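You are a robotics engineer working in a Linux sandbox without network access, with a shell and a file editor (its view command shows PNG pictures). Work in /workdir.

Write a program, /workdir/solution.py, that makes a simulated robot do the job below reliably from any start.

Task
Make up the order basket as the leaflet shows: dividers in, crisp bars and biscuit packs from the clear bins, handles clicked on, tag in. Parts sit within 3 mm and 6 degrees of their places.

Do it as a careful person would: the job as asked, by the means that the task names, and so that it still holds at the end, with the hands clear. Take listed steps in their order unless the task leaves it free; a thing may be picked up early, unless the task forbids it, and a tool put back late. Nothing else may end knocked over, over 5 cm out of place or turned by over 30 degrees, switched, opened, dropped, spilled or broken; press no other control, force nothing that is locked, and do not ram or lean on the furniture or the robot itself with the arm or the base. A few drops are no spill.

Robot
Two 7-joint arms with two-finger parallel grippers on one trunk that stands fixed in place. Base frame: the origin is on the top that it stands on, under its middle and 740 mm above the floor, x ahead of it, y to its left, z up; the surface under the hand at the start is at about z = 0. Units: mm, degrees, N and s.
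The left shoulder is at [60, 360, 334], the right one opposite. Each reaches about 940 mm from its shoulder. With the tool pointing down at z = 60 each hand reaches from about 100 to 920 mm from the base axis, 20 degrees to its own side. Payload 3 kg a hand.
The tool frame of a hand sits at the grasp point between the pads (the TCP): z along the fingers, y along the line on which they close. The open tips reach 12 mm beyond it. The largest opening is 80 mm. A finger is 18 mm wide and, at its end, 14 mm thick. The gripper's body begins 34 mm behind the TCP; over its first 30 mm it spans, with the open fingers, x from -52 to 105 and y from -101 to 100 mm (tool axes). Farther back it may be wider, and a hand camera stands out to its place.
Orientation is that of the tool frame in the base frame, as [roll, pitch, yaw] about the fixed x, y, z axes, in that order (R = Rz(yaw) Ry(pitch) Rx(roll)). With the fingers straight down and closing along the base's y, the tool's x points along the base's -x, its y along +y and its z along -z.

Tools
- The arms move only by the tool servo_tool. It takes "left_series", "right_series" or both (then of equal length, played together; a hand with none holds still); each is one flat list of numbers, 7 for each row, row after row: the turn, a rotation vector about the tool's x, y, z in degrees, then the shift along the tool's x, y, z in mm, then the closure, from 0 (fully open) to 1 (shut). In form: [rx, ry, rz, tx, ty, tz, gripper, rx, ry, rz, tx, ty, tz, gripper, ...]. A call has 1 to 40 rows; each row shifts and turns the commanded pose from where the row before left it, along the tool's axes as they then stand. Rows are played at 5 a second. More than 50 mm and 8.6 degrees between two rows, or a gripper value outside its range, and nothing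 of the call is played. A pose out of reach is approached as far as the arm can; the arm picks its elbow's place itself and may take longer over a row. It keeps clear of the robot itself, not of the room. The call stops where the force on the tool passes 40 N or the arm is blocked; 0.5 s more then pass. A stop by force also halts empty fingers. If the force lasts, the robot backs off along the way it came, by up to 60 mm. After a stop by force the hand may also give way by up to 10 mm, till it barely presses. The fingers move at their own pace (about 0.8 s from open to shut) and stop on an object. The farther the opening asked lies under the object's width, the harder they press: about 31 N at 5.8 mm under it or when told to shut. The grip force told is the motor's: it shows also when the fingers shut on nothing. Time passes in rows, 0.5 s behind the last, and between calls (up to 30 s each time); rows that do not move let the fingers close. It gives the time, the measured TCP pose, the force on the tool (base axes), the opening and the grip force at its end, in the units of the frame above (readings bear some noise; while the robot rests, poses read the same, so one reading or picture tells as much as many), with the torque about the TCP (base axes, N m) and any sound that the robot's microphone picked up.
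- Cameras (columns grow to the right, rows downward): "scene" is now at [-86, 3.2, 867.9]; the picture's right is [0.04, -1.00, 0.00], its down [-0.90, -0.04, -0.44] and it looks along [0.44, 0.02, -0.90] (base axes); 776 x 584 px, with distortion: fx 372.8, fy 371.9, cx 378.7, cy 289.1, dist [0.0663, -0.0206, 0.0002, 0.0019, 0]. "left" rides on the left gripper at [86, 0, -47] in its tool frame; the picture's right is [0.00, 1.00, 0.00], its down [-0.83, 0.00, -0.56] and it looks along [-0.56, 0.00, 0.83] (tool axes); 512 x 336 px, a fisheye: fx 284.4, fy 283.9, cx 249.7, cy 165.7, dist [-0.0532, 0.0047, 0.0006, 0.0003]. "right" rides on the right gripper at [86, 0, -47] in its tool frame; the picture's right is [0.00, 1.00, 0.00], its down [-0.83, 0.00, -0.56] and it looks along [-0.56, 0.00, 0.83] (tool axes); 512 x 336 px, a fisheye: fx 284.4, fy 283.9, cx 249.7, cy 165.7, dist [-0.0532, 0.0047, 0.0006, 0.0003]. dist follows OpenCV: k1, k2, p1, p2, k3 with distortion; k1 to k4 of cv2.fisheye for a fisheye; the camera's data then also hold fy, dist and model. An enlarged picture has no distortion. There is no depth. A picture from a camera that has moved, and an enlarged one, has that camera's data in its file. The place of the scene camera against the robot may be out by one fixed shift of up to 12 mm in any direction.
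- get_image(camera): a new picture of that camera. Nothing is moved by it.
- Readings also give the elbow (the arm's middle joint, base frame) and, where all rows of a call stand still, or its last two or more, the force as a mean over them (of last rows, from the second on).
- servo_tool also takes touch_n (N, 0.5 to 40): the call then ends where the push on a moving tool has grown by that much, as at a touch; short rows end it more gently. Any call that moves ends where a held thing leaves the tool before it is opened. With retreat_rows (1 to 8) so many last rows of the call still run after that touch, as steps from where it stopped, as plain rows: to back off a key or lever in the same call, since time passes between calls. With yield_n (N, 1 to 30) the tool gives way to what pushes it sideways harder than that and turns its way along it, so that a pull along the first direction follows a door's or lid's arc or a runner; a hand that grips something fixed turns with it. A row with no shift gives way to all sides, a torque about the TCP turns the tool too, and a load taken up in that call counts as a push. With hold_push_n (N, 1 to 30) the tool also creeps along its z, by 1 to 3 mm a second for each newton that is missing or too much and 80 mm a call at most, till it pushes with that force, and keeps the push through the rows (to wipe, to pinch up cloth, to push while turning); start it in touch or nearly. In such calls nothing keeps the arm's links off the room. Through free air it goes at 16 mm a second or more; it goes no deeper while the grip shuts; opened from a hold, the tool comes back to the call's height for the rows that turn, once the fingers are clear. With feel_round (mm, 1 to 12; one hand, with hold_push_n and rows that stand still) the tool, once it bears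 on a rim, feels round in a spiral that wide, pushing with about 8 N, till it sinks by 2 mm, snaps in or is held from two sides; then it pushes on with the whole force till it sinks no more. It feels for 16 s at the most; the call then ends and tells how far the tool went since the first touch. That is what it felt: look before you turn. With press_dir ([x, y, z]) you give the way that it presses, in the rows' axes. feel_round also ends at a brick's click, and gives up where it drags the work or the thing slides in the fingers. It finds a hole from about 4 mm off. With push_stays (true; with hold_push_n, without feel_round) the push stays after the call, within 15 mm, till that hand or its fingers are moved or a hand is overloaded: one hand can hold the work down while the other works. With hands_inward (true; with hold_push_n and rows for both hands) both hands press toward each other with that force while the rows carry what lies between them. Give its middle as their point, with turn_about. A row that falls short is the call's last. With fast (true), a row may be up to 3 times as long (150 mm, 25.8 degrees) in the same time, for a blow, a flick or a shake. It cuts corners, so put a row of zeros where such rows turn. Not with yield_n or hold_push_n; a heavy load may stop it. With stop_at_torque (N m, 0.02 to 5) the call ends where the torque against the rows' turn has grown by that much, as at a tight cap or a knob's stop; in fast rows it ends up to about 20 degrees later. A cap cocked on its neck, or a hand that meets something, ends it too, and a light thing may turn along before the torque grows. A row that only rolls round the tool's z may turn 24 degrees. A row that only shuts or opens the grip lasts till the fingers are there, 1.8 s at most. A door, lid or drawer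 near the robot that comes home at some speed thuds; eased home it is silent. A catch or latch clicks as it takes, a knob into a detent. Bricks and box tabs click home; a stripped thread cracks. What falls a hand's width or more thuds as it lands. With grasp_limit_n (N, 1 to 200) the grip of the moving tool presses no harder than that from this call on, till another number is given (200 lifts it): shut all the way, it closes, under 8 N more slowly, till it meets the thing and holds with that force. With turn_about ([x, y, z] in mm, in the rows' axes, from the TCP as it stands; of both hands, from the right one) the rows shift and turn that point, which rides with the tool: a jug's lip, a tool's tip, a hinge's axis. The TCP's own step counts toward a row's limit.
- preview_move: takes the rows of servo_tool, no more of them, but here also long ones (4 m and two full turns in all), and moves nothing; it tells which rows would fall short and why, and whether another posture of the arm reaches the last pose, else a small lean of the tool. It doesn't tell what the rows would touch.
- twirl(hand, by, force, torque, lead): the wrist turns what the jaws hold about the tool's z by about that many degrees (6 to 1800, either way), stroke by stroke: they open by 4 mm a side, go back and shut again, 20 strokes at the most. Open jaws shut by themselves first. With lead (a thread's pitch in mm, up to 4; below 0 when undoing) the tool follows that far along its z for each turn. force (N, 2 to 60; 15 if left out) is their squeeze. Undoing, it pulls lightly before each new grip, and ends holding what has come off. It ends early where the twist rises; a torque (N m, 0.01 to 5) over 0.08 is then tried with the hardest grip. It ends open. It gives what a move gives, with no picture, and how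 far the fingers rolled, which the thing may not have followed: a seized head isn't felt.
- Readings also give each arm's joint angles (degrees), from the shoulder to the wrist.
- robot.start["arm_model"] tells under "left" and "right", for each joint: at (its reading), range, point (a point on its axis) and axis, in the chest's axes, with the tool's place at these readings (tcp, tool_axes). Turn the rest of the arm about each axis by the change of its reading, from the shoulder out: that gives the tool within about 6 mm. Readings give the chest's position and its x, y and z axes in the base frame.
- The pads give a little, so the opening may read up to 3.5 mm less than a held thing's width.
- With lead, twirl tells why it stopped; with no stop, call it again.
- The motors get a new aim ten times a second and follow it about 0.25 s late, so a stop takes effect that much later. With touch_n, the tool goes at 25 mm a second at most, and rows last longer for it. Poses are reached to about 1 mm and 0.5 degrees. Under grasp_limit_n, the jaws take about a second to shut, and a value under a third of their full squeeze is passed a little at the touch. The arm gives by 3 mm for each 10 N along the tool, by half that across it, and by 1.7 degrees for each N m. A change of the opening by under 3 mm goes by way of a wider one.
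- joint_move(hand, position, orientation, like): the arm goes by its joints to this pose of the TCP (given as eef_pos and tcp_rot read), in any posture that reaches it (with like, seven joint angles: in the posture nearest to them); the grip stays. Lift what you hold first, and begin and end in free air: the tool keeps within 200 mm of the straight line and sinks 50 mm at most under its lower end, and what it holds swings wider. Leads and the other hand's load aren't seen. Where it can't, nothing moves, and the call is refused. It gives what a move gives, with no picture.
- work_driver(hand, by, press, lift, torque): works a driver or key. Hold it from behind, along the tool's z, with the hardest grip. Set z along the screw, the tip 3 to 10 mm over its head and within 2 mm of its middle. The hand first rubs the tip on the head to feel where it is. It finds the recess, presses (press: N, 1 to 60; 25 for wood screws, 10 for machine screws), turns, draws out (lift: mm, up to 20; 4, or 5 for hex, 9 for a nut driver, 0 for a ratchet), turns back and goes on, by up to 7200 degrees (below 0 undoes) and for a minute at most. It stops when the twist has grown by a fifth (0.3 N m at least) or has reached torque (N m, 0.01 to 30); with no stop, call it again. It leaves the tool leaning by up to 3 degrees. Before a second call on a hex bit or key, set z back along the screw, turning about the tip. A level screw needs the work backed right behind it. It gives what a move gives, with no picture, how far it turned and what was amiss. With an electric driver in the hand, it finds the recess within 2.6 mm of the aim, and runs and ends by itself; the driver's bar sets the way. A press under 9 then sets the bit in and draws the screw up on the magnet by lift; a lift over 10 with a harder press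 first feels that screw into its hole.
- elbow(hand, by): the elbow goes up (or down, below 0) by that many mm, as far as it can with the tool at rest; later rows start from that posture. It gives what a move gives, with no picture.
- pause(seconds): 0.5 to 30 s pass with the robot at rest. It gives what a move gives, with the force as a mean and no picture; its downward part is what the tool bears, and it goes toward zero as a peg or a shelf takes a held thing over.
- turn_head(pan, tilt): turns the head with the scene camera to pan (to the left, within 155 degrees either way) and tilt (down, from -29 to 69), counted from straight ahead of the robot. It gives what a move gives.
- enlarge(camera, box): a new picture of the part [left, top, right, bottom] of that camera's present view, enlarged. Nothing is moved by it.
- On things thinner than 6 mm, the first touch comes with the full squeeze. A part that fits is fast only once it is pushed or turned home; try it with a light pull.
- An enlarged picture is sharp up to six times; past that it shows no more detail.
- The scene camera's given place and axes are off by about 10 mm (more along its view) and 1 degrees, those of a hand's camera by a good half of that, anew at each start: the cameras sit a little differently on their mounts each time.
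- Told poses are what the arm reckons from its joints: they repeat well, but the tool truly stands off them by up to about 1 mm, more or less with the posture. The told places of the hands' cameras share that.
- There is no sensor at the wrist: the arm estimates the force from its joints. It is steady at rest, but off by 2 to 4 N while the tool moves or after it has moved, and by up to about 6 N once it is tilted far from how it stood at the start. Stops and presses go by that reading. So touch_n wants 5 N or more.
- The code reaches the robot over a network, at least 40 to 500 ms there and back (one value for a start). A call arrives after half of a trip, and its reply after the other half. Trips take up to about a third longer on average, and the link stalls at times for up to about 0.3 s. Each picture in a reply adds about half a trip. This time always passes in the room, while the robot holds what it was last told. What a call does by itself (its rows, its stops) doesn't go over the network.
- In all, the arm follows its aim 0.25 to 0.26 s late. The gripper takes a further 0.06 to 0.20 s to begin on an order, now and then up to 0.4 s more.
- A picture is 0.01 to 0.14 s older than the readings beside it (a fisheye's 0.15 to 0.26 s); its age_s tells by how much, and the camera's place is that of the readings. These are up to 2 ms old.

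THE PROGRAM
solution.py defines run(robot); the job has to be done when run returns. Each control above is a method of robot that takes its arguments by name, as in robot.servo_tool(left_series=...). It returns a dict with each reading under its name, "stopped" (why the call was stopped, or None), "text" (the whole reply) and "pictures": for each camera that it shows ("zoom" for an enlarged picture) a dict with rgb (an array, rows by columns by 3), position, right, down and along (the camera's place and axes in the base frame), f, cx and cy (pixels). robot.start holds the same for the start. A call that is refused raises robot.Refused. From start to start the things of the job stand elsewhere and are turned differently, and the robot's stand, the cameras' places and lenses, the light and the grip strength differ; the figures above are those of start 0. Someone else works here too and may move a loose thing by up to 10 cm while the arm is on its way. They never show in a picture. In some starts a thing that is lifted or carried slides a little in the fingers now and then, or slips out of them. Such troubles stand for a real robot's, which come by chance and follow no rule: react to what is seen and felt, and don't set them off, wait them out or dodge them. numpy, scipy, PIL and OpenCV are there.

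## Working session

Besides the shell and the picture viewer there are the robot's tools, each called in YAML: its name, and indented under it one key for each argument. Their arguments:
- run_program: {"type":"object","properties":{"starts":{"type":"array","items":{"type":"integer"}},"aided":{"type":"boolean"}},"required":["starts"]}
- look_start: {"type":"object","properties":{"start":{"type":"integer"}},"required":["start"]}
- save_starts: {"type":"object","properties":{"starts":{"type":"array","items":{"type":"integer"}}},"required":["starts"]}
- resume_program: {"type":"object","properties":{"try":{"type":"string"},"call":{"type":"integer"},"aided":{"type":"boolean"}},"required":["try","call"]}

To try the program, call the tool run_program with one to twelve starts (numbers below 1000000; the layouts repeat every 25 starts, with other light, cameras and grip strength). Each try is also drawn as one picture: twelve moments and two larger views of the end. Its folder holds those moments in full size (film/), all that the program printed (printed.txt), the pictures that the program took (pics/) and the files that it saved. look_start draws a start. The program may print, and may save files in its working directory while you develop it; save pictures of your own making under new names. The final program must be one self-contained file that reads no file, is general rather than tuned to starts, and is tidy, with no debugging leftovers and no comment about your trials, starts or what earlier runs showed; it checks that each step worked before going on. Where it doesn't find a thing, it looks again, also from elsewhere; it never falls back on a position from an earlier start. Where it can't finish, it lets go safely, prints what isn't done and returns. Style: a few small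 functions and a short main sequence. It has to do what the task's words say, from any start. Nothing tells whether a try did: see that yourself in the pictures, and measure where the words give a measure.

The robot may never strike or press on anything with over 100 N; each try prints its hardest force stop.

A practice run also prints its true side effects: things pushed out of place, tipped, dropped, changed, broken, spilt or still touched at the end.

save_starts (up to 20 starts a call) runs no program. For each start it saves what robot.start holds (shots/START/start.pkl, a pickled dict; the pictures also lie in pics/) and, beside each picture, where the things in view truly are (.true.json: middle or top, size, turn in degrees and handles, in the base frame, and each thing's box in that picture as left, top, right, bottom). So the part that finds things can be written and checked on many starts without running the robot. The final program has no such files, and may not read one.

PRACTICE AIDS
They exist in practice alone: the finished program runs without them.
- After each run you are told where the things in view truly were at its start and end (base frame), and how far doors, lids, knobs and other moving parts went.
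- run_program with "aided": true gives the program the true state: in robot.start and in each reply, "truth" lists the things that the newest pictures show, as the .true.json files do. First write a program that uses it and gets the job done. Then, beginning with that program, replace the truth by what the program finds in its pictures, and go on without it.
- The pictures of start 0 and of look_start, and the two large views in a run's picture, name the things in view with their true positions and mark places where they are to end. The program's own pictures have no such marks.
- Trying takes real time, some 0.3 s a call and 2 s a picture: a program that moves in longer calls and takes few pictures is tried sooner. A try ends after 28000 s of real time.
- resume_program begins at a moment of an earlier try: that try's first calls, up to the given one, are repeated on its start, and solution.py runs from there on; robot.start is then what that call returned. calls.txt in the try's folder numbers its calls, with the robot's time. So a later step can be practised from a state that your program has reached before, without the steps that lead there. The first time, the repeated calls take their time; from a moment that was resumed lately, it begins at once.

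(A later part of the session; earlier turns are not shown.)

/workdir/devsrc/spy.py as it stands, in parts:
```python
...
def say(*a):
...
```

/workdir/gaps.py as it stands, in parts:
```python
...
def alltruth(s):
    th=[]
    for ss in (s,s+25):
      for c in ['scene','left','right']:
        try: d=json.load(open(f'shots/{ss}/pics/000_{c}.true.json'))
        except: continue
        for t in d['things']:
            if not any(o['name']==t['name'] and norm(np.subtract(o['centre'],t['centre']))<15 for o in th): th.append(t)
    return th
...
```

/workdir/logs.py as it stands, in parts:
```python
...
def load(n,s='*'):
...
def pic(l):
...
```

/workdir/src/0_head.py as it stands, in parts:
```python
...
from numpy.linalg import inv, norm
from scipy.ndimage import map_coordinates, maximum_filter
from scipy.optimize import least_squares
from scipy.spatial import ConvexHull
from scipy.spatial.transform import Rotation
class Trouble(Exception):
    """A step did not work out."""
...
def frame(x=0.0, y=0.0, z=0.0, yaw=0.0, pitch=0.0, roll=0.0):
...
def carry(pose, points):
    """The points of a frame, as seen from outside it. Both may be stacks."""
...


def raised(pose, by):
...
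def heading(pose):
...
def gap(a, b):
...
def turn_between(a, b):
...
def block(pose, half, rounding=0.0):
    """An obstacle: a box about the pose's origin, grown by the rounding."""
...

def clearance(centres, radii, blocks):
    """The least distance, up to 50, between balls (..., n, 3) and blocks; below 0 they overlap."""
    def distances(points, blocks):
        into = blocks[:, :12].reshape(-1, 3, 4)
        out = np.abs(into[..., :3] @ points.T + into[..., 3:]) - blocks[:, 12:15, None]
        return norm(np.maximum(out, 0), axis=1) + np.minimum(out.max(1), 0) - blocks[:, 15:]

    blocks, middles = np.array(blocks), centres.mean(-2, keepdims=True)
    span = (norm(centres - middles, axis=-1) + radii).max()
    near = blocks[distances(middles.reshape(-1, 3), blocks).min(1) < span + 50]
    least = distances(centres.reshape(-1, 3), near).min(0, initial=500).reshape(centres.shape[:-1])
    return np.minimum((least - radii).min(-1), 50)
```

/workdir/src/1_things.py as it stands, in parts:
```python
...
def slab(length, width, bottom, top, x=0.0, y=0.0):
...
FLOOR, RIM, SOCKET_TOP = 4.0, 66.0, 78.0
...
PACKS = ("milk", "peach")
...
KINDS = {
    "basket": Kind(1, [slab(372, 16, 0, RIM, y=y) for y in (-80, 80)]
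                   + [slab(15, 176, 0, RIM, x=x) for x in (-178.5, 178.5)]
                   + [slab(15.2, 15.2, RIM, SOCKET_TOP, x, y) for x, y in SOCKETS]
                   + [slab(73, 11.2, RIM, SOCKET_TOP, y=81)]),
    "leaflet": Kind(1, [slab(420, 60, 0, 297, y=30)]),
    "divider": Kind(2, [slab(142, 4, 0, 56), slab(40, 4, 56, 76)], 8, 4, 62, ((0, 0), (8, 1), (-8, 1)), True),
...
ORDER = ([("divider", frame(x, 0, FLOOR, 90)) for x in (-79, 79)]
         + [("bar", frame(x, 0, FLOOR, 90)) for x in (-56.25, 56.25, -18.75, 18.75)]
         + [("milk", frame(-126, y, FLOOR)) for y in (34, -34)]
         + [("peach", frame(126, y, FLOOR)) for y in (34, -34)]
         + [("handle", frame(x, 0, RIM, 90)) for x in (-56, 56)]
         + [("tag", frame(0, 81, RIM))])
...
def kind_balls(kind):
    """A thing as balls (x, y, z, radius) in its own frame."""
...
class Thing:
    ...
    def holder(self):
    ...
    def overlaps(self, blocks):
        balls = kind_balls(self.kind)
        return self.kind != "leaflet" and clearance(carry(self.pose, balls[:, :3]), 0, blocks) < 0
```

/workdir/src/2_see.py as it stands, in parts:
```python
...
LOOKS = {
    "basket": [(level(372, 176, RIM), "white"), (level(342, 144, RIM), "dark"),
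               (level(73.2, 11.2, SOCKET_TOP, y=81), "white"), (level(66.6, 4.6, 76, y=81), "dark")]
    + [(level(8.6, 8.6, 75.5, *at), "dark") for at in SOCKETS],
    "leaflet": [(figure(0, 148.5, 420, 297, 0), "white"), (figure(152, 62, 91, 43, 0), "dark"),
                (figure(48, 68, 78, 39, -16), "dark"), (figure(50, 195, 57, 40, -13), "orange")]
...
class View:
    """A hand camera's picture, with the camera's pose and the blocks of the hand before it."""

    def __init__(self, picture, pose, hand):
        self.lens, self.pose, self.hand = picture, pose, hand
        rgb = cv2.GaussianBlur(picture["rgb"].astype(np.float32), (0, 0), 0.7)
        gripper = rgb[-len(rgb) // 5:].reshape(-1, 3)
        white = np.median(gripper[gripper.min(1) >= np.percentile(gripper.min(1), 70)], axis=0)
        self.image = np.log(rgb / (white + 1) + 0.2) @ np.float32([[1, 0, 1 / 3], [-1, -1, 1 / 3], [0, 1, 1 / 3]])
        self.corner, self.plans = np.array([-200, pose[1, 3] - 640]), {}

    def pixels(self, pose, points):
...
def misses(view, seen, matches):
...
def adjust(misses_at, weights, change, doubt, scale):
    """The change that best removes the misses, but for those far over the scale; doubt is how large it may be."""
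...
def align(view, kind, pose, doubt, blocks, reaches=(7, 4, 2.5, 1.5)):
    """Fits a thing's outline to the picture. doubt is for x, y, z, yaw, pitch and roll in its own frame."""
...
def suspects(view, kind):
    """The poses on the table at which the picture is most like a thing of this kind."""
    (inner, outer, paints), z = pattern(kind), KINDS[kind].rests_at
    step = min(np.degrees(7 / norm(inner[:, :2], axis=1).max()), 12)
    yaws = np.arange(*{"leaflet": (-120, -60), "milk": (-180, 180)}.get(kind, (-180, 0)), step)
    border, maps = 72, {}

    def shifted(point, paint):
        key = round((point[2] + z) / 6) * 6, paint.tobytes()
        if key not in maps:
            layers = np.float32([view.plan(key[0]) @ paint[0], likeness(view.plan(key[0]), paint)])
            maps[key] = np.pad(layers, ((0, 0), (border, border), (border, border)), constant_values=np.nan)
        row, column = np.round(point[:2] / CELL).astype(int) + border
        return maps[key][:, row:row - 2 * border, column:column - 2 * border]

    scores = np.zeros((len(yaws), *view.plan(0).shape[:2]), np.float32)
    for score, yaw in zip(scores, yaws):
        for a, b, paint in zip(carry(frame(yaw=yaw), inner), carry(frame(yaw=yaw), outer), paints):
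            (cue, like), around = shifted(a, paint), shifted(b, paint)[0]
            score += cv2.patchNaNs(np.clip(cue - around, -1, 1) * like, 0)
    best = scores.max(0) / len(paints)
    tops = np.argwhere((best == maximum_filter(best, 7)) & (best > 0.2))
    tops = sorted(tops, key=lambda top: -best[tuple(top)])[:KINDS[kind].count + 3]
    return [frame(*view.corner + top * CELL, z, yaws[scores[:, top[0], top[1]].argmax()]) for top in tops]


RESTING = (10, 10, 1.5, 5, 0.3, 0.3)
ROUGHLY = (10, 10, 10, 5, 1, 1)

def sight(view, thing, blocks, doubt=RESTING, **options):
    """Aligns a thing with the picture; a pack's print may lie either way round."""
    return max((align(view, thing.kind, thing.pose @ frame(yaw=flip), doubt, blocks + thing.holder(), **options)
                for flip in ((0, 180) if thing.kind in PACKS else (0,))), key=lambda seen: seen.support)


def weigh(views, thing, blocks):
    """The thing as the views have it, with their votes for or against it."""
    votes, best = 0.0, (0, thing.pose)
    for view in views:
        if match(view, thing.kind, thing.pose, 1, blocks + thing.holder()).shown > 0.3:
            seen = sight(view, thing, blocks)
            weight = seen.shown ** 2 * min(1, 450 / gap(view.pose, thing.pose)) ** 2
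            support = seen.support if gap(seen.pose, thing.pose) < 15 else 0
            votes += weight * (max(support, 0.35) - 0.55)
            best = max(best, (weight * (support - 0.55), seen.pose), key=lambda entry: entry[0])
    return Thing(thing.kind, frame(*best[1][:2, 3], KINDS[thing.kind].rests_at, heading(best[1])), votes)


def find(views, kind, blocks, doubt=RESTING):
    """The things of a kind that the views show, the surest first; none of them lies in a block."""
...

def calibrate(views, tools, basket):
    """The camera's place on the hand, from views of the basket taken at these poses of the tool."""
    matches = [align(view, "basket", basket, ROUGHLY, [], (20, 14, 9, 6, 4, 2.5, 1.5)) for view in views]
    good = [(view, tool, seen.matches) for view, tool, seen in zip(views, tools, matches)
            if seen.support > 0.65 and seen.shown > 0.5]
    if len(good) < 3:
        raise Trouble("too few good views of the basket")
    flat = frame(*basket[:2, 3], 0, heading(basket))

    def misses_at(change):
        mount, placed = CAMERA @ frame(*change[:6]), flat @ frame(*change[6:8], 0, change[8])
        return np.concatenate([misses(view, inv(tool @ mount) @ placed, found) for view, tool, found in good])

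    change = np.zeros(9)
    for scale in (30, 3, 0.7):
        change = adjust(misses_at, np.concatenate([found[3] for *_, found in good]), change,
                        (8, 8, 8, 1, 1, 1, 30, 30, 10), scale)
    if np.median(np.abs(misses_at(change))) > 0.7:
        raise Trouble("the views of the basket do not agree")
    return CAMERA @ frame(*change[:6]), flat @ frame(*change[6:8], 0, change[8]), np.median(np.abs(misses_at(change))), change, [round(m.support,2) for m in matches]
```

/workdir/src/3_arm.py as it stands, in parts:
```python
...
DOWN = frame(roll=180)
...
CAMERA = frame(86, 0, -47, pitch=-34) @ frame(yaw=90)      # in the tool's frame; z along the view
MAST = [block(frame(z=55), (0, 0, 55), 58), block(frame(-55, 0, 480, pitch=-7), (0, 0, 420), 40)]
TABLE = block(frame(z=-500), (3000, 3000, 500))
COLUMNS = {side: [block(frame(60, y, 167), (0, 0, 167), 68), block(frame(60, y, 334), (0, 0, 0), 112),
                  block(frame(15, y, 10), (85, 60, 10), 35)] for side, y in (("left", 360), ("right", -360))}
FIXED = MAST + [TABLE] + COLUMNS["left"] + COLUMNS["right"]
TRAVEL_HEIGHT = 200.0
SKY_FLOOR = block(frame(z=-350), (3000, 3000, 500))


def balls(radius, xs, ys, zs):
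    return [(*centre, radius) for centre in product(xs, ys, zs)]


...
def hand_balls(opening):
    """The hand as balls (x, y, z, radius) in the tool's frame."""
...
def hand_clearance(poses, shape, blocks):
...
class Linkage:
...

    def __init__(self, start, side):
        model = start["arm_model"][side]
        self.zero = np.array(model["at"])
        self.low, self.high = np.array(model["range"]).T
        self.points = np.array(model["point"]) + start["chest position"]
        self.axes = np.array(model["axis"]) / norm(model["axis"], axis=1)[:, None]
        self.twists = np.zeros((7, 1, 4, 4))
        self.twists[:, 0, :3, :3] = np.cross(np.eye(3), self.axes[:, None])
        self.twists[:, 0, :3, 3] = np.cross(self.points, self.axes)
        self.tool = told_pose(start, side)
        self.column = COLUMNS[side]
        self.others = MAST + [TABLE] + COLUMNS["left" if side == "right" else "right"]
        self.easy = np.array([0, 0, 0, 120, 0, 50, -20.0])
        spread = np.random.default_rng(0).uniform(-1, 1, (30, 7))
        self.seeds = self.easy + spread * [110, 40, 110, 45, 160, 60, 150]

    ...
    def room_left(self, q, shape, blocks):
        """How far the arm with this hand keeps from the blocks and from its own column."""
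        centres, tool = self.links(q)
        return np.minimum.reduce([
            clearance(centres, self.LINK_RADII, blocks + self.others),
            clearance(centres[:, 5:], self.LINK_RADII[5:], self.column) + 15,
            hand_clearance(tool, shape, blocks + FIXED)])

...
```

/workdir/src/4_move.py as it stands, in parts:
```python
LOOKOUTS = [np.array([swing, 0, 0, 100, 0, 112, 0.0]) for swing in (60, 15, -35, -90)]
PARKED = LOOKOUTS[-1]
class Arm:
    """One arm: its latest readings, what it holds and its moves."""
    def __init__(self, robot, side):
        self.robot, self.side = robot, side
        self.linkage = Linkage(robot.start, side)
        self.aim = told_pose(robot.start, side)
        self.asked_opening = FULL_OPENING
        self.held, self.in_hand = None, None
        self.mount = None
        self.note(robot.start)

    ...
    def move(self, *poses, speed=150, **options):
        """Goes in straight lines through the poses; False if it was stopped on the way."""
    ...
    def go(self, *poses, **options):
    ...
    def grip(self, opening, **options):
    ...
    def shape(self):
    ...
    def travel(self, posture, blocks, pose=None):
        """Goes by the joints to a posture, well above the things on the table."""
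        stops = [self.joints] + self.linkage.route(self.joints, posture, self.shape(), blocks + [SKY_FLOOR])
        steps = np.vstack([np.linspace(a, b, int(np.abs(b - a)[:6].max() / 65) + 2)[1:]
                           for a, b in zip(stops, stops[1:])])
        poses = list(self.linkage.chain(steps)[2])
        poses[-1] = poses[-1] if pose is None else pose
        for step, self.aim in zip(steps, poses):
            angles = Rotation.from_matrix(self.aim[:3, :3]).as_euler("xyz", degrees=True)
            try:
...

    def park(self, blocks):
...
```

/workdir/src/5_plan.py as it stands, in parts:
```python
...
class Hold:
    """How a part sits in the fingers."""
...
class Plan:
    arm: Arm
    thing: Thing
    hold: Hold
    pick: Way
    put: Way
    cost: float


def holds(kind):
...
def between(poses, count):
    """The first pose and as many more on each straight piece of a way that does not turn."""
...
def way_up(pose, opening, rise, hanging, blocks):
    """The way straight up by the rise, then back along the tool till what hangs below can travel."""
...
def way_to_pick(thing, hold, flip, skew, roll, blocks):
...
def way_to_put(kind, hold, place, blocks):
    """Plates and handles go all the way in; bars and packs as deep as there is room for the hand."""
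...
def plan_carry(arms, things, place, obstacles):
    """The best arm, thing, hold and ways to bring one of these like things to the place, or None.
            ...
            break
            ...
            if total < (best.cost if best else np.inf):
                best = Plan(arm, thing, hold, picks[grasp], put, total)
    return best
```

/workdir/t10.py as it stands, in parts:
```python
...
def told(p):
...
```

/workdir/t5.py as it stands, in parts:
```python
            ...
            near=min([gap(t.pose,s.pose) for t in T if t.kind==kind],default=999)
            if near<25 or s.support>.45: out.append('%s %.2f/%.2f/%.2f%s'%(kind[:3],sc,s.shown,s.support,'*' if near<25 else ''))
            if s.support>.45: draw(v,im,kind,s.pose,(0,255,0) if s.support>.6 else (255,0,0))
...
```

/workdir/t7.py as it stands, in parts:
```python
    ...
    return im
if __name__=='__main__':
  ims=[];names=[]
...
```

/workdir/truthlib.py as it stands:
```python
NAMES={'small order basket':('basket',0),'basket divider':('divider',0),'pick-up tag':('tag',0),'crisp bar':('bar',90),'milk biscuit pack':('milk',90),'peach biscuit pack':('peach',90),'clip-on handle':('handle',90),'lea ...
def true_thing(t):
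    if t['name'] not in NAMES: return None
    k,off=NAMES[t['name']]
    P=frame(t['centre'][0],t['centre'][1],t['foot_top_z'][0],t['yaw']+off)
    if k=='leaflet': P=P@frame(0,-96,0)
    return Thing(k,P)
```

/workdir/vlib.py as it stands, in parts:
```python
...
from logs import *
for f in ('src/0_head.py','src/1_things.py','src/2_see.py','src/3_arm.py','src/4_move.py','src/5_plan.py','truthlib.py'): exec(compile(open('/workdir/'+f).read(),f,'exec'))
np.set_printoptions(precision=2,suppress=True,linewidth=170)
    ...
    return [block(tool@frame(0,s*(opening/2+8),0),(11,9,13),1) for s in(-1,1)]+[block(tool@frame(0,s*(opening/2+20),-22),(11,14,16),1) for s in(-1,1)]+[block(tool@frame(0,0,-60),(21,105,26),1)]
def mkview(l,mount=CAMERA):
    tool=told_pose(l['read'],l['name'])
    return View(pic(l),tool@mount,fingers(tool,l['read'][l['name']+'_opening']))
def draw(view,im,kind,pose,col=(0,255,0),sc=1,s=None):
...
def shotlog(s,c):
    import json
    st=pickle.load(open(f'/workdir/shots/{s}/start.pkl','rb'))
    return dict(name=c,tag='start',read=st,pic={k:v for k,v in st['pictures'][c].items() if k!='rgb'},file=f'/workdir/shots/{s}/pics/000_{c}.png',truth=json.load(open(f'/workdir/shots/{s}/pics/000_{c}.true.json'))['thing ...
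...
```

```bash
cd /workdir; python3 - <<'E'
s=open('src/2_see.py').read()
s=s.replace('''    def __init__(self, picture, pose, hand):
        self.lens, self.pose, self.hand = picture, pose, hand
''','''    def __init__(self, picture, fix, hand):
        self.lens, self.hand, self.told = picture, hand, frame(*picture["position"])
        self.told[:3, :3] = Rotation.from_matrix(np.c_[picture["right"], picture["down"], picture["along"]]).as_matrix()
        self.correct(fix)
''')
s=s.replace('''        self.corner, self.plans = np.array([-200, pose[1, 3] - 640]), {}
''','''
    def correct(self, fix):
        """Sets the camera's pose: the told one, moved by the fix."""
        self.pose = self.told @ fix
        self.corner, self.plans = np.array([-200, self.pose[1, 3] - 640]), {}
''')
s=s.replace("np.degrees(7 / norm(inner","np.degrees(1.4 * norm(outer[0] - inner[0]) / 2 / norm(inner")
a=s.index('def sight('); b=s.index('def weigh(')
s=s[:a]+'''def sight(view, thing, blocks, doubt=RESTING, **options):
    """Aligns a thing with the picture; a pack's print may lie either way round."""
    sightings = []
    for flip in (0, 180) if thing.kind in PACKS else (0,):
        sightings.append(align(view, thing.kind, thing.pose @ frame(yaw=flip), doubt, blocks + thing.holder(), **options))
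        sightings[-1].pose = sightings[-1].pose @ frame(yaw=flip)
    return max(sightings, key=lambda seen: seen.support)


def upright(pose, z):
    return frame(*pose[:2, 3], z, heading(pose))


'''+s[b:]
s=s.replace("Thing(thing.kind, frame(*best[1][:2, 3], KINDS[thing.kind].rests_at, heading(best[1])), votes)","Thing(thing.kind, upright(best[1], KINDS[thing.kind].rests_at), votes)")
a=s.index('def calibrate(')
s=s[:a]+'''def calibrate(views, basket):
    """How a camera truly sits against its told place, from its views of the basket; None if they do not tell."""
    sightings = [align(view, "basket", basket, ROUGHLY, [], (20, 14, 9, 6, 4, 2.5, 1.5)) for view in views]
    good = [(view, seen.matches) for view, seen in zip(views, sightings) if seen.support > 0.62 and seen.shown > 0.5]
    if len(good) < 3:
        return None

    def misses_at(change):
        fix, placed = frame(*change[:6]), basket @ frame(*change[6:8], 0, change[8])
        return np.concatenate([misses(view, inv(view.told @ fix) @ placed, matches) for view, matches in good])

    change = np.zeros(9)
    for scale in (30, 3, 0.7):
        change = adjust(misses_at, np.concatenate([matches[3] for _, matches in good]), change,
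                        (8, 8, 8, 1, 1, 1, 30, 30, 10), scale)
    return frame(*change[:6]) if np.median(np.abs(misses_at(change))) < 0.6 else None
'''
open('src/2_see.py','w').write(s)

s=open('src/1_things.py').read()
s=s.replace('''        balls = kind_balls(self.kind)
        return self.kind != "leaflet" and clearance(carry(self.pose, balls[:, :3]), 0, blocks) < 0''','''        cores = carry(self.pose, kind_balls(self.kind)[:, :3])
        return clearance(cores[cores[:, 2] > 10], 8 if self.holder() else 0, blocks) < 0''')
s=s.replace("[slab(420, 60, 0, 297, y=30)]","[slab(420, 60, 0, 297, y=30)]")
open('src/1_things.py','w').write(s)

s=open('src/3_arm.py').read()
s=s.replace('''        self.others = MAST + [TABLE] + COLUMNS["left" if side == "right" else "right"]
''','''        parked_upper_arm = block(frame(60, -self.points[0, 1], 520), (0, 0, 190), 115)
        self.others = MAST + [TABLE, parked_upper_arm] + COLUMNS["left" if side == "right" else "right"]
''')
s=s.replace("hand_clearance(tool, shape, blocks + FIXED)])","hand_clearance(tool, shape, blocks + self.others + self.column)])")
s=s.replace('''SKY_FLOOR = block(frame(z=-350), (3000, 3000, 500))
''','''

def floor_at(z):
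    return block(frame(z=z - 500), (3000, 3000, 500))
''').replace("TABLE = block(frame(z=-500), (3000, 3000, 500))\n","").replace("FIXED = MAST + [TABLE] +","FIXED = MAST + [floor_at(0)] +").replace("MAST + [TABLE, parked","MAST + [floor_at(0), parked")
a=s.index('\n\ndef floor_at'); b=s.index('\n\ndef balls(')
s=s[:a]+s[b:]
open('src/3_arm.py','w').write(s)
s=open('src/0_head.py').read()
s=s.replace('''def clearance(centres''','''def floor_at(z):
    return block(frame(z=z - 500), (3000, 3000, 500))


def clearance(centres''').replace("from scipy.ndimage import map_coordinates, maximum_filter\nfrom scipy.optimize import least_squares\n","from scipy.ndimage import maximum_filter\n")
open('src/0_head.py','w').write(s)

s=open('src/4_move.py').read()
s=s.replace("blocks + [SKY_FLOOR]","blocks + [floor_at(150)]")
s=s.replace('''        self.held, self.in_hand = None, None
        self.mount = None
''','''        self.held, self.in_hand, self.hold = None, None, None
        self.camera_fix = np.eye(4)
''')
s+='''
    def look(self):
        picture = self.robot.get_image(camera=self.side)["pictures"][self.side]
        hand = [block(self.pose @ frame(0, side * (self.opening / 2 + out), z), half, 1.5) for side in (-1, 1)
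                for out, z, half in ((8, 0, (10, 7, 12)), (20, -22, (11, 14, 16)))]
        return View(picture, self.camera_fix, hand + [block(self.pose @ frame(z=-60), (21, 105, 26))])

    def look_at(self, point, turn, distance, blocks):
        """A view of a point from above, or None; turn swings the hand round it, from the shoulder's side."""
        back = np.degrees(np.arctan2(*(self.linkage.points[0] - point)[1::-1]))
        for slant in (-14, -34, 0, -44):
            pose = frame(*point, back + turn) @ DOWN @ frame(pitch=slant) @ frame(z=-distance, yaw=90) @ inv(CAMERA)
            found = self.linkage.posture([pose], blocks, self.joints)
            if found and found[1] < 2 and self.linkage.room_left(found[0][None], self.shape(), blocks) > 20:
                self.travel(found[0], blocks, pose)
                return self.look()
'''
open('src/4_move.py','w').write(s)

s=open('src/5_plan.py').read()
s=s.replace('''    arm: Arm
    thing: Thing
    hold: Hold
    pick: Way
    put: Way
    cost: float
''','''    arm: Arm
    grasp: tuple                # the thing, its hold, and the flip, skew and roll of the hand at the pick
    way: Way
    cost: float
''')
s=s.replace("best = Plan(arm, thing, hold, picks[grasp], put, total)","best = Plan(arm, grasp, picks[grasp], total)")
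s+='''

def best_way(arms, ways, blocks):
    """Of ways, each with a tag, the cheapest that an arm can follow: (arm, way, tag)."""
    best, least = None, np.inf
    for way, tag in sorted((entry for entry in ways if entry[0]), key=lambda entry: entry[0].cost):
        for arm, cost in arms.items():
            if cost + way.cost < least - 0.3:
                found = arm.linkage.posture(between(way.poses, 2), blocks, arm.joints)
                if found and cost + way.cost + found[1] < least:
                    best, least = (arm, way, tag), cost + way.cost + found[1]
    if not best:
        raise Trouble("the hand finds no way to the place")
    return best


def ways_to_draw(thing, place, blocks):
    """Ways to set the shut fingertips on a part in the basket, each with the pose that draws it to its place."""
    top, reach = 2 * KINDS[thing.kind].solids[0][0][2], 36 if thing.kind == "bar" else 6
    for offset, yaw, pitch in product((0, reach, -reach), (0, 90, 180, 270), (0, 15, 30)):
        tool = frame(offset, 0, top + 9 * np.sin(np.radians(pitch)), yaw) @ DOWN @ frame(pitch=pitch) @ frame(z=-12)
        way = way_up(thing.pose @ tool, 0, 25, top, blocks)
        if way and hand_clearance(place @ tool, hand_balls(0), blocks) > 1:
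            way.cost += pitch / 15 - gap(way.poses[0], place @ tool) / 3
            yield way, tool
'''
open('src/5_plan.py','w').write(s)
E
cat > src/6_job.py <<'E'


# ------------------------------------------------------------------------------- what is known

PARTS = [kind for kind in LOOKS if kind not in ("basket", "leaflet")]


class Table:
    """The things that have been seen, and which of them are in their places."""

    def __init__(self):
        self.basket, self.leaflet = None, None
        self.loose, self.placed = [], {}

    def things(self):
        return [thing for thing in (self.basket, self.leaflet, *self.loose, *self.placed.values()) if thing]

    def covers(self, without=None):
        """What may hide a thing from a camera."""
        return FIXED + [b for thing in self.things() if thing is not without for b in thing.blocks()]

    def obstacles(self, without=None):
        """The things and the walls; the wall ahead is right behind the leaflet."""
        ahead = carry(self.leaflet.pose, np.array([[-210, 195, 0], [210, 195, 0]]))[:, 0].max() if self.leaflet else 700
        walls = [block(frame(ahead + 500), (500, 3000, 3000)), block(frame(0, 1520), (3000, 500, 3000))]
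        return walls + self.covers(without)[len(FIXED):]

    def place(self, step):
        return self.basket.pose @ ORDER[step][1]

    def set_basket(self, pose):
        for thing in self.placed.values():
            thing.pose = pose @ inv(self.basket.pose) @ thing.pose
        self.basket = Thing("basket", pose)

    def follow_basket(self, view, load=()):
        """Corrects the basket's pose by a view, and tells whether that showed it."""
        covers = FIXED + list(load) + [b for thing in self.placed.values() for b in thing.blocks()]
        seen = sight(view, self.basket, covers, (10, 10, 1, 5, 0.15, 0.15))
        if seen.support < 0.6:
            found = find([view], "basket", covers)
            seen = sight(view, found[0], covers, (10, 10, 1, 5, 0.15, 0.15)) if found else seen
        if seen.support >= 0.6 and seen.shown > 0.2:
            self.set_basket(upright(seen.pose @ frame(z=RIM), 0))
            return True

    def update(self, views, search=False):
        """Corrects the loose parts by the views; with search, or where one is gone, looks for more."""
        for thing in list(self.loose):
            now = weigh(views, thing, self.covers(thing))
            if now.votes > 0.04:
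                thing.pose, thing.votes = now.pose, thing.votes + now.votes
            elif now.votes < -0.06:
                self.loose.remove(thing)
                search = True
        for kind in PARTS if search else ():
            found = find(views, kind, self.covers())
            self.loose += [thing for thing in found if gap(thing.pose, self.basket.pose) < 850]

    def candidates(self, kind):
        """The surest loose parts of a kind, as many as are still needed."""
        needed = KINDS[kind].count - sum(thing.kind == kind for thing in self.placed.values())
        return sorted((thing for thing in self.loose if thing.kind == kind), key=lambda thing: -thing.votes)[:needed]

    def error(self, step):
        """How far a placed part is from its place, and how far it is turned from it."""
        pose, place = self.placed[step].pose, self.place(step)
        return gap(pose, place), norm(turn_between(pose, place))


# ------------------------------------------------------------------------------------ the job

class Job:
    def __init__(self, robot):
        self.arms = [Arm(robot, "right"), Arm(robot, "left")]
        self.workers, self.arm = list(self.arms), None
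        self.table = Table()
        self.failed_grasps = []

    def use(self, arm):
        """Parks the other arm, and gives what this one has to keep clear of."""
        other, self.arm = next(other for other in self.arms if other is not arm), arm
        blocks = self.table.obstacles() + ([] if self.table.leaflet else [floor_at(270)])
        other.park(blocks + arm.blocks())
        return blocks + other.blocks()

    def arm_costs(self):
        return {arm: 0.7 * (arm is not self.arm) for arm in self.workers}

    # -- looking round

    def get_ready(self):
        """Brings the hands up and away from the wall, finds the basket and measures the cameras on it."""
        for arm in self.arms:
            up = raised(arm.pose, max(350 - arm.pose[2, 3], 0))
            arm.go(up, frame(min(550 - up[0, 3], 0)) @ up)
        views = {arm: self.sweep(arm) for arm in self.arms[::-1]}
        found = find(sum(views.values(), []), "basket", FIXED, ROUGHLY) or find(self.comb(), "basket", FIXED, ROUGHLY)
        if not found:
            raise Trouble("the basket is not to be seen")
        self.table.basket = found[0]
        for arm in self.arms:
            views[arm] += self.measure_camera(arm)
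            for view in views[arm]:
                view.correct(arm.camera_fix)
        if not self.workers:
            raise Trouble("no camera could be measured")
        self.take_stock([view for arm in self.workers for view in views[arm]])

    def sweep(self, arm):
        views, blocks = [], self.use(arm)
        for posture in LOOKOUTS if arm.side == "right" else LOOKOUTS[:-1]:
            arm.travel(posture, blocks)
            views.append(arm.look())
        return views

    def comb(self, turn=0):
        """Closer views of the whole table."""
        views, middle = [], self.table.basket.pose[1, 3] if self.table.basket else -200
        for y, x in product(middle + np.arange(-520, 530, 260), (100, 350, 580)):
            arm = min(self.workers, key=lambda arm: abs(arm.linkage.points[0, 1] - y))
            views.append(self.view_of(arm, (x, y, 0), turn, 440))
        return [view for view in views if view]

    def view_of(self, arm, point, turn, distance):
        try:
            return arm.look_at(np.array(point), turn, distance, self.use(arm))
        except Trouble:
            return None

    def measure_camera(self, arm):
        """Calibrates an arm's camera on the basket; an arm that gets no good views of it does no work."""
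        views, basket = [], self.table.basket.pose
        for turn, along in ((0, -100), (-90, 0), (0, 100), (90, 0), (45, 0), (-45, 0)):
            point = (basket @ frame(along, 0, RIM))[:3, 3]
            if norm(basket[:2, 3] - arm.linkage.points[0, :2]) < 700:
                views += filter(None, [self.view_of(arm, point, turn, 360)])
            fix = calibrate(views, basket) if len(views) >= 4 else None
            if fix is not None:
                arm.camera_fix = fix
                return views
        self.workers.remove(arm)
        return []

    def take_stock(self, views):
        table = self.table
        for basket in find(views, "basket", FIXED)[:1]:
            table.set_basket(basket.pose)
        table.leaflet = next(iter(find(views, "leaflet", FIXED + table.basket.blocks())), table.leaflet)
        table.update(views, search=True)

    # -- fetching

    def hover(self, arm, way, without=None):
        blocks = self.use(arm)
        found = arm.linkage.posture(between(way.poses, 2), self.table.obstacles(without), arm.joints)
        if not found:
            raise Trouble("the arm finds no posture")
        arm.travel(found[0], blocks, way.poses[-1])

    def choose(self, step):
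        """Plans how to fetch a part for this step; where none is known or in reach, looks round again."""
        table = self.table
        for turn in (0, 60, -60, None):
            things = table.candidates(ORDER[step][0])
            plan = things and plan_carry(self.arm_costs(), things, table.place(step), table.obstacles)
            if plan or turn is None:
                return plan
            self.take_stock(self.comb(turn))

    def look_before_pick(self, arm, thing):
        """Upright parts are looked at from the side, since their ends do not show from straight above."""
        above = arm.aim
        if KINDS[thing.kind].stands:
            arm.go(min((above @ frame(y=side) for side in (90, -90)), key=lambda pose: pose[0, 3]))
        view, votes = arm.look(), thing.votes
        if KINDS[thing.kind].stands:
            arm.go(above)
        self.table.update([view])
        if thing not in self.table.loose or thing.votes == votes:
            self.table.loose = [other for other in self.table.loose if other is not thing]
            self.table.update([view], search=True)
            raise Trouble("the %s is not where it was" % thing.kind)

    def pick(self, plan):
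        arm, (thing, hold, flip, *_) = plan.arm, plan.grasp
        arm.grip(plan.way.opening)
        self.hover(arm, plan.way, thing)
        self.look_before_pick(arm, thing)
        way = way_to_pick(*plan.grasp, self.table.obstacles(thing))
        if not way:
            raise Trouble("there is no room for the hand")
        low, clear, top = way.poses
        arm.go(top, clear)
        arm.go(low, speed=30, touch_n=8)
        arm.grip(0, grasp_limit_n=200 if KINDS[thing.kind].stands else 12)
        if not max(hold.width - 4, 1.5) < arm.opening < hold.width + 3:
            arm.grip(way.opening)
            raise Trouble("the fingers missed the %s" % thing.kind)
        self.table.loose.remove(thing)
        arm.held, arm.hold, arm.in_hand = thing, hold, inv(frame(yaw=flip) @ hold.tool())
        arm.go(clear, speed=60)
        arm.go(top)

    # -- putting in

    def line_up(self, arm, step, turn):
        """The way to put the held part, by a fresh look at it and at the basket."""
        view, kind = arm.look(), arm.held.kind
        seen = sight(view, Thing(kind, arm.aim @ arm.in_hand), [], (4, 1, 3, 0.3, 1, 0.3))
        if seen.support > 0.6:
            arm.in_hand = inv(arm.aim) @ seen.pose
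        self.table.follow_basket(view, Thing(kind, arm.aim @ arm.in_hand).blocks())
        way = self.way_in(arm, step, turn)
        if not way:
            raise Trouble("there is no room for the hand")
        return way

    def way_in(self, arm, step, turn):
        hold = Hold(inv(arm.in_hand), 0, arm.hold.width, 0)
        return way_to_put(arm.held.kind, hold, self.table.place(step) @ frame(yaw=turn), self.table.obstacles())

    def put(self, arm, step):
        kind, table = arm.held.kind, self.table
        ways = [(self.way_in(arm, step, turn), turn) for turn in ((0,) if kind == "tag" else (0, 180))]
        _, way, turn = best_way({arm: 0}, ways, table.obstacles())
        self.hover(arm, way)
        arm.go(*self.line_up(arm, step, turn).poses[:0:-1])
        way = self.line_up(arm, step, turn)
        low, clear, top = way.poses
        arm.go(clear)
        if KINDS[kind].stands:
            self.insert(arm, low, clear)
        else:
            arm.go(low, speed=30, touch_n=8)
        arm.held = None
        table.placed[step] = Thing(kind, table.place(step))
        arm.grip(way.opening)
        arm.go(clear, speed=60)
        arm.go(top)

    def insert(self, arm, low, clear):
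        for along, across in ((0, 0), (1.5, 0), (-1.5, 0), (0, 1.5), (0, -1.5), (3, 0), (-3, 0)):
            shift = low @ arm.in_hand @ frame(along, across) @ inv(low @ arm.in_hand)
            arm.go(shift @ clear, speed=40)
            arm.move(raised(shift @ low, -6), speed=30, touch_n=8)
            if arm.pose[2, 3] < low[2, 3] + 5:
                return
        raise Trouble("the %s does not go in" % arm.held.kind)

    # -- checking

    def measure(self, view, step):
        """Corrects a placed part's pose by a view, and tells whether that showed it."""
        thing = self.table.placed[step]
        for start in (frame(), frame(9), frame(-9), frame(0, 9), frame(0, -9)):
            seen = sight(view, Thing(thing.kind, thing.pose @ start), self.table.covers(thing), (8, 8, 0.5, 8, 0.3, 0.3))
            if seen.support > 0.6 and seen.shown > 0.4:
                thing.pose = seen.pose
                return True

    def draw(self, step):
        """Draws a bar or pack to its place, with the shut fingertips on its top."""
        table, thing = self.table, self.table.placed[step]
        blocks = table.obstacles(thing)
        arm, way, tool = best_way(self.arm_costs(), ways_to_draw(thing, table.place(step), blocks), blocks)
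        arm.grip(0, grasp_limit_n=200)
        self.hover(arm, way, thing)
        arm.go(way.poses[1])
        arm.move(raised(way.poses[0], 1), speed=25, touch_n=6)
        goal = table.place(step) @ tool
        arm.move(*[arm.aim] * 3, raised(goal, arm.aim[2, 3] - goal[2, 3]), speed=10, hold_push_n=6)
        thing.pose = table.place(step)
        arm.go(raised(arm.aim, 25), speed=50)
        arm.go(way.poses[2])

    def settle(self, step):
        """Checks the part and its neighbours, and draws those that lie askew to their places."""
        table = self.table
        for attempt in range(7):
            view = self.arm.look()
            table.follow_basket(view)
            if not self.measure(view, step):
                raise Trouble("the %s is not in its place" % ORDER[step][0])
            if KINDS[ORDER[step][0]].stands:
                return
            shift, turn = table.error(step)
            if shift < 1.8 + attempt / 6 and turn < 3.5 + attempt / 3:
                return
            self.draw(step)

    def back_off(self):
        """Brings the working hand up; it keeps what it still holds."""
        arm = self.arm
        if arm.held and arm.opening < max(arm.hold.width - 6, 1.5):
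            arm.held = None
        arm.move(raised(arm.pose, max(TRAVEL_HEIGHT + 80 * bool(arm.held) + 25 - arm.pose[2, 3], 1)), speed=100)

    def complete(self, step):
        for attempt in range(6):
            try:
                if step not in self.table.placed:
                    if not self.arm.held:
                        plan = self.choose(step)
                        if not plan:
                            return False
                        self.pick(plan)
                    self.put(self.arm, step)
                self.settle(step)
                return True
            except Trouble as trouble:
                print("Step %d: %s" % (step + 1, trouble))
                self.back_off()


def run(robot):
    job, done = Job(robot), 0
    try:
        job.get_ready()
        while done < len(ORDER) and job.complete(done):
            done += 1
        job.arm.park(job.use(job.arm))
    except Trouble as trouble:
        print("Stopped:", trouble)
    print("Not done: " + ", ".join(kind for kind, _ in ORDER[done:]) if ORDER[done:] else "The basket is made up.")
E
cat > devsrc/trace.py <<'E'


# development tracing
def _truth(kind):
    return [(true_thing(t),t) for t in (SPY.truth or []) if true_thing(t) and true_thing(t).kind==kind]
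def _err(kind,pose):
    h=max(m[2]+k[2] for m,k in KINDS[kind].solids)/2 if kind!='leaflet' else 0
    c=carry(pose,np.array([[0,0,h]]))[0]; T=_truth(kind)
    if not T: return 'no truth'
    th,t=min(T,key=lambda a:norm(np.subtract(a[1]['centre'],c)))
    tc=np.array(t['centre']) if kind!='leaflet' else th.pose[:3,3]
    e=pose[:3,:3].T@(c-tc)
    return '(%.1f %.1f %.1f y%.1f t%d)'%(*e,(heading(pose)-heading(th.pose)+90)%180-90,t['tilt'])
def _wrap(cls,name,before=None,after=None):
    f=getattr(cls,name)
    def g(self,*a,**k):
        if before: before(self,*a,**k)
        r=f(self,*a,**k)
        if after: after(self,r,*a,**k)
        return r
    setattr(cls,name,g)
JOB=[None]
def _look(arm):
    import sys
    fr=sys._getframe(2); names=[]
    while fr and len(names)<3:
        if fr.f_code.co_name not in('g','<dictcomp>'): names.append(fr.f_code.co_name)
        fr=fr.f_back
    t=JOB[0].table; SPY.tag='<'.join(names)
    SPY.extra=dict(things=[(x.kind,x.pose.copy()) for x in t.things()],placed={k:v.pose.copy() for k,v in t.placed.items()},held=(arm.held.kind,arm.in_hand.copy()) if arm.held else None,aim=arm.aim.copy(),fix=arm.camera_fix.copy())
_wrap(Arm,'look',_look)
_wrap(Job,'__init__',after=lambda s,r,robot:JOB.__setitem__(0,s))
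def _stock(s,r,views):
    say('stock',[a.side for a in s.workers],' '.join('%s(%.0f,%.0f)%.2f'%(t.kind[:3],*t.pose[:2,3],t.votes) for t in s.table.things()))
_wrap(Job,'take_stock',after=_stock)
_wrap(Job,'measure_camera',after=lambda s,r,arm:say('camera',arm.side,len(r),arm.camera_fix[:3,3]))
_wrap(Job,'pick',lambda s,p:say('PICK',p.grasp[0].kind,p.grasp[0].pose[:2,3],p.arm.side,'cost',float(p.cost),'hold',float(p.grasp[1].grip[0,3]),p.grasp[1].pitch,p.grasp[1].width,p.grasp[2:]),lambda s,r,p:say('  picked',p.arm.opening))
_wrap(Job,'look_before_pick',after=lambda s,r,arm,t:say('  seen',_err(t.kind,t.pose)))
_sight=sight; LAST={}
def sight(view,thing,*a,**k):
    r=_sight(view,thing,*a,**k); LAST[thing.kind]='%.2f/%.2f'%(r.shown,r.support); return r
def _lined(s,r,arm,step,turn):
    d=frame(yaw=0)@arm.hold.tool()@arm.in_hand
    say('  lined: held',LAST.get(arm.held.kind),_err(arm.held.kind,arm.aim@arm.in_hand),'slid',d[:3,3],'pitch %.1f'%np.degrees(np.arcsin(-d[2,0])),'basket',LAST.get('basket'),_err('basket',s.table.basket.pose),'fall %.0f'%((r.poses[0]@arm.in_hand)[2,3]-s.table.place(step)[2,3]))
_wrap(Job,'line_up',after=_lined)
_wrap(Job,'insert',after=lambda s,r,arm,low,clear:say('  inserted',arm.pose[:3,3]-low[:3,3],arm.force))
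def _meas(s,r,view,step):
    t=s.table.placed[step]; e=inv(s.table.place(step))@t.pose
    say('  measured',t.kind,r,LAST.get(t.kind),e[:3,3],'yaw %.1f'%heading(e),'vs truth',_err(t.kind,t.pose),'basket',LAST.get('basket'),_err('basket',s.table.basket.pose))
_wrap(Job,'measure',after=_meas)
_wrap(Job,'draw',lambda s,step:say('  draw',step))
E
cat > mk.sh <<'E'
cd /workdir; python3 build.py src/[0-9]_*.py truthlib.py devsrc/trace.py devsrc/spy.py && python3 -m pyflakes solution.py 2>/dev/null; python3 -c "exec(open('/workdir/solution.py').read())"
E
sh mk.sh
python3 - <<'E'
s=open('/workdir/vlib.py').read()
s=s.replace("'src/5_plan.py',","'src/5_plan.py','src/6_job.py',")
s=s.replace("def mkview(l,mount=CAMERA):","def mkview(l,fix=None):").replace("View(pic(l),tool@mount,","View(pic(l),l.get('extra',{}).get('fix',np.eye(4)) if fix is None else fix,")
open('/workdir/vlib.py','w').write(s)
E
cat > plan_test.py <<'E'
from vlib import *
import json
def alltruth(s):
    th=[]
    for ss in (s,s+25):
      for c in ['scene','left','right']:
        try: d=json.load(open(f'shots/{ss}/pics/000_{c}.true.json'))
        except: continue
        for t in d['things']:
            if not any(o['name']==t['name'] and norm(np.subtract(o['centre'],t['centre']))<15 for o in th): th.append(t)
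    return th
class R: pass
if __name__=='__main__':
  for s in map(int,sys.argv[1:]):
    r=R(); r.start=pickle.load(open(f'shots/{s}/start.pkl','rb')); W=[x for x in map(true_thing,alltruth(s)) if x]
    arms=[Arm(r,h) for h in('right','left')]
    for a in arms: a.joints=PARKED
    T=Table(); T.basket=[t for t in W if t.kind=='basket'][0]; B=T.basket.pose
    T.leaflet=min([t for t in W if t.kind=='leaflet']+[Thing('leaflet',frame(560,B[1,3]+150,0,-90))],key=lambda t:abs(t.pose[1,3]-B[1,3]))
    if abs(T.leaflet.pose[1,3]-B[1,3]-150)<1: T.leaflet.pose=frame(530 if s==15 else 575,B[1,3],0,-90)
    T.loose=[t for t in W if t.kind in PARTS]
    arms=[a for a in arms if norm(B[:2,3]-a.linkage.points[0,:2])<700]
    print('==',s,[a.side for a in arms]); T0=time.time()
    for step,(kind,place) in enumerate(ORDER):
        t0=time.time(); todo=T.candidates(kind)
        if not todo: T.placed[step]=Thing(kind,T.place(step)); continue
        p=plan_carry({a:0 for a in arms},todo,T.place(step),T.obstacles)
        if not p: print(kind,'NO PLAN',[t.pose[:2,3].tolist() for t in todo],'%.1fs'%(time.time()-t0)); th=todo[0]
        else:
            th,h=p.grasp[:2]
            if p.cost-(0 if KINDS[kind].stands else 4)>3.5 or len(sys.argv)==2: print(kind,th.pose[:2,3],p.arm.side[0],'cost %.1f pick %.1f'%(p.cost,p.way.cost),'hold',h.grip[0,3],h.pitch,h.width,p.grasp[2:],'%.1fs'%(time.time()-t0))
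        T.loose.remove(th); T.placed[step]=Thing(kind,T.place(step))
E
python3 plan_test.py 0 1 2 3 4 5 6 7 8 9 10 11 12 > o1.txt & python3 plan_test.py 13 14 15 16 17 18 19 20 21 22 23 24 > o2.txt; wait; cat o1.txt o2.txt
```

```text
== 0 ['right', 'left']
milk [93.  8.] l cost 14.4 pick 0.1 hold 0.0 -30 73 (0, 0, 0) 0.4s
== 1 ['right', 'left']
== 2 ['right', 'left']
peach [  95. -542.] r cost 10.3 pick 0.0 hold 0.0 45 47 (0, 0, 0) 0.7s
== 3 ['right']
bar [315. -67.] r cost 7.8 pick 0.8 hold 33.0 0 30 (0, 0, 0) 1.4s
milk [ 146. -750.] r cost 8.0 pick 0.0 hold 0.0 45 47 (180, 0, 0) 0.6s
peach [  94. -516.] r cost 9.1 pick 0.0 hold 0.0 45 47 (180, 0, 0) 0.8s
== 4 ['right', 'left']
peach [ 227. -469.] r cost 7.7 pick 0.0 hold 0.0 45 47 (0, 0, 0) 1.2s
== 5 ['right', 'left']
peach [ 285. -563.] r cost 7.9 pick 0.0 hold 0.0 30 47 (0, 0, 0) 0.7s
== 6 ['right', 'left']
milk [ 319. -179.] r cost 9.3 pick 0.0 hold 0.0 30 47 (180, -15, 0) 1.1s
milk [333.  44.] r cost 12.3 pick 0.0 hold 0.0 15 73 (180, 0, 0) 0.4s
peach [ 114. -207.] l cost 8.3 pick 0.0 hold 0.0 -15 47 (180, 0, 10) 0.3s
== 7 ['right', 'left']
== 8 ['right', 'left']
milk [ 263. -478.] r cost 9.1 pick 1.4 hold 0.0 45 47 (180, 0, 0) 1.2s
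peach [ 245. -560.] r cost 9.3 pick 0.0 hold 0.0 45 47 (180, 0, 0) 0.7s
== 9 ['right', 'left']
milk [ 553. -595.] r cost 10.4 pick 0.6 hold 0.0 30 47 (0, 30, 0) 0.5s
peach [ 109. -549.] r cost 9.3 pick 0.0 hold 0.0 45 47 (0, 0, 0) 0.7s
== 10 ['right', 'left']
== 11 ['right', 'left']
milk [ 632. -578.] r cost 7.5 pick 0.0 hold 0.0 15 47 (180, 0, -10) 0.7s
peach [ 189. -581.] r cost 11.0 pick 0.0 hold 0.0 45 47 (180, 0, 0) 0.7s
== 12 ['right', 'left']
== 13 ['right']
divider [ 486. -534.] r cost 3.5 pick 0.0 hold 0.0 30 4 (180, 0, 0) 0.6s
divider [ 471. -264.] r cost 3.7 pick 0.0 hold 0.0 30 4 (0, 0, 0) 0.3s
bar [ 323. -124.] r cost 9.0 pick 0.6 hold -33.0 30 30 (180, 0, 0) 1.4s
bar [115. -52.] r cost 9.1 pick 0.0 hold -33.0 45 30 (180, 0, 0) 1.3s
milk [ 538. -751.] r cost 9.2 pick 0.0 hold 0.0 15 47 (0, 0, 0) 0.3s
peach [ 338. -854.] r cost 8.4 pick 0.0 hold 0.0 30 47 (0, 0, 0) 0.6s
handle [521. -25.] r cost 3.6 pick 0.0 hold 16.0 45 10 (180, 0, 0) 0.3s
handle [ 451. -727.] r cost 3.9 pick 0.0 hold 16.0 45 10 (0, 0, 0) 0.3s
== 14 ['right', 'left']
peach [ 177. -485.] l cost 13.3 pick 0.7 hold 0.0 45 47 (0, -15, -10) 1.2s
== 15 ['right']
bar [372. -39.] r cost 8.2 pick 0.0 hold -33.0 0 30 (180, 0, 0) 1.0s
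milk [  -2. -626.] r cost 9.2 pick 0.0 hold 0.0 45 47 (0, 0, 0) 0.6s
milk [ 292. -807.] r cost 15.5 pick 0.0 hold 0.0 30 73 (180, 0, 0) 0.5s
== 16 ['right']
divider [ 471. -213.] r cost 3.6 pick 0.0 hold 0.0 30 4 (180, 0, 0) 0.3s
bar [350. 152.] r cost 8.3 pick 0.0 hold 33.0 45 30 (0, 0, 0) 1.4s
bar [265.  29.] r cost 10.3 pick 0.8 hold -33.0 15 30 (0, 0, 0) 1.8s
bar [  37. -164.] r cost 10.3 pick 0.0 hold -15.0 15 30 (180, 0, -10) 1.5s
milk [ 288. -661.] r cost 8.2 pick 0.0 hold 0.0 45 47 (180, 0, 0) 0.6s
peach [ 256. -768.] r cost 8.0 pick 0.0 hold 0.0 45 47 (180, 0, 0) 0.6s
peach [   5. -510.] r cost 14.6 pick 0.0 hold 0.0 45 73 (0, 0, 0) 0.8s
handle [ 467. -712.] r cost 3.6 pick 0.0 hold 16.0 45 10 (0, 0, 0) 0.2s
== 17 ['right']
bar [305.  76.] r cost 7.8 pick 0.6 hold 33.0 0 30 (0, 0, 0) 0.9s
bar [300.  19.] r cost 7.7 pick 0.7 hold 33.0 0 30 (180, 0, 0) 0.9s
milk [  56. -672.] r cost 8.1 pick 0.0 hold 0.0 45 47 (0, 0, 0) 0.7s
peach [ 133. -515.] r cost 11.5 pick 0.2 hold 0.0 30 47 (180, 0, -10) 0.8s
== 18 ['right']
bar [ 102. -177.] r cost 8.0 pick 0.0 hold -33.0 15 30 (180, 0, -10) 4.5s
peach [ 584. -672.] r cost 7.8 pick 0.0 hold 0.0 0 47 (0, 15, 0) 0.5s
== 19 ['right']
milk [ 117. -589.] r cost 9.2 pick 0.0 hold 0.0 45 47 (0, 0, 0) 0.6s
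== 20 ['right', 'left']
bar [530. 192.] l cost 7.9 pick 0.7 hold -33.0 15 30 (0, -30, 0) 0.8s
peach [ 530. -292.] l cost 9.0 pick 0.2 hold 0.0 15 47 (180, -15, 10) 0.5s
== 21 ['right']
bar [167. -40.] r cost 7.9 pick 0.5 hold 33.0 0 30 (0, 0, 0) 0.9s
bar [181. -96.] r cost 8.8 pick 1.5 hold -33.0 0 30 (180, 0, 0) 1.9s
milk [ 167. -670.] r cost 11.2 pick 0.1 hold 0.0 45 47 (180, 15, 0) 0.5s
== 22 ['right', 'left']
== 23 ['right']
milk [  93. -527.] r cost 9.3 pick 0.0 hold 0.0 45 47 (0, 0, 0) 1.2s
peach [ 293. -755.] r cost 9.3 pick 0.0 hold 0.0 45 47 (0, 0, 0) 0.6s
== 24 ['right', 'left']
milk [ 105. -187.] r cost 9.2 pick 0.0 hold 0.0 30 47 (0, 0, 0) 1.1s
```

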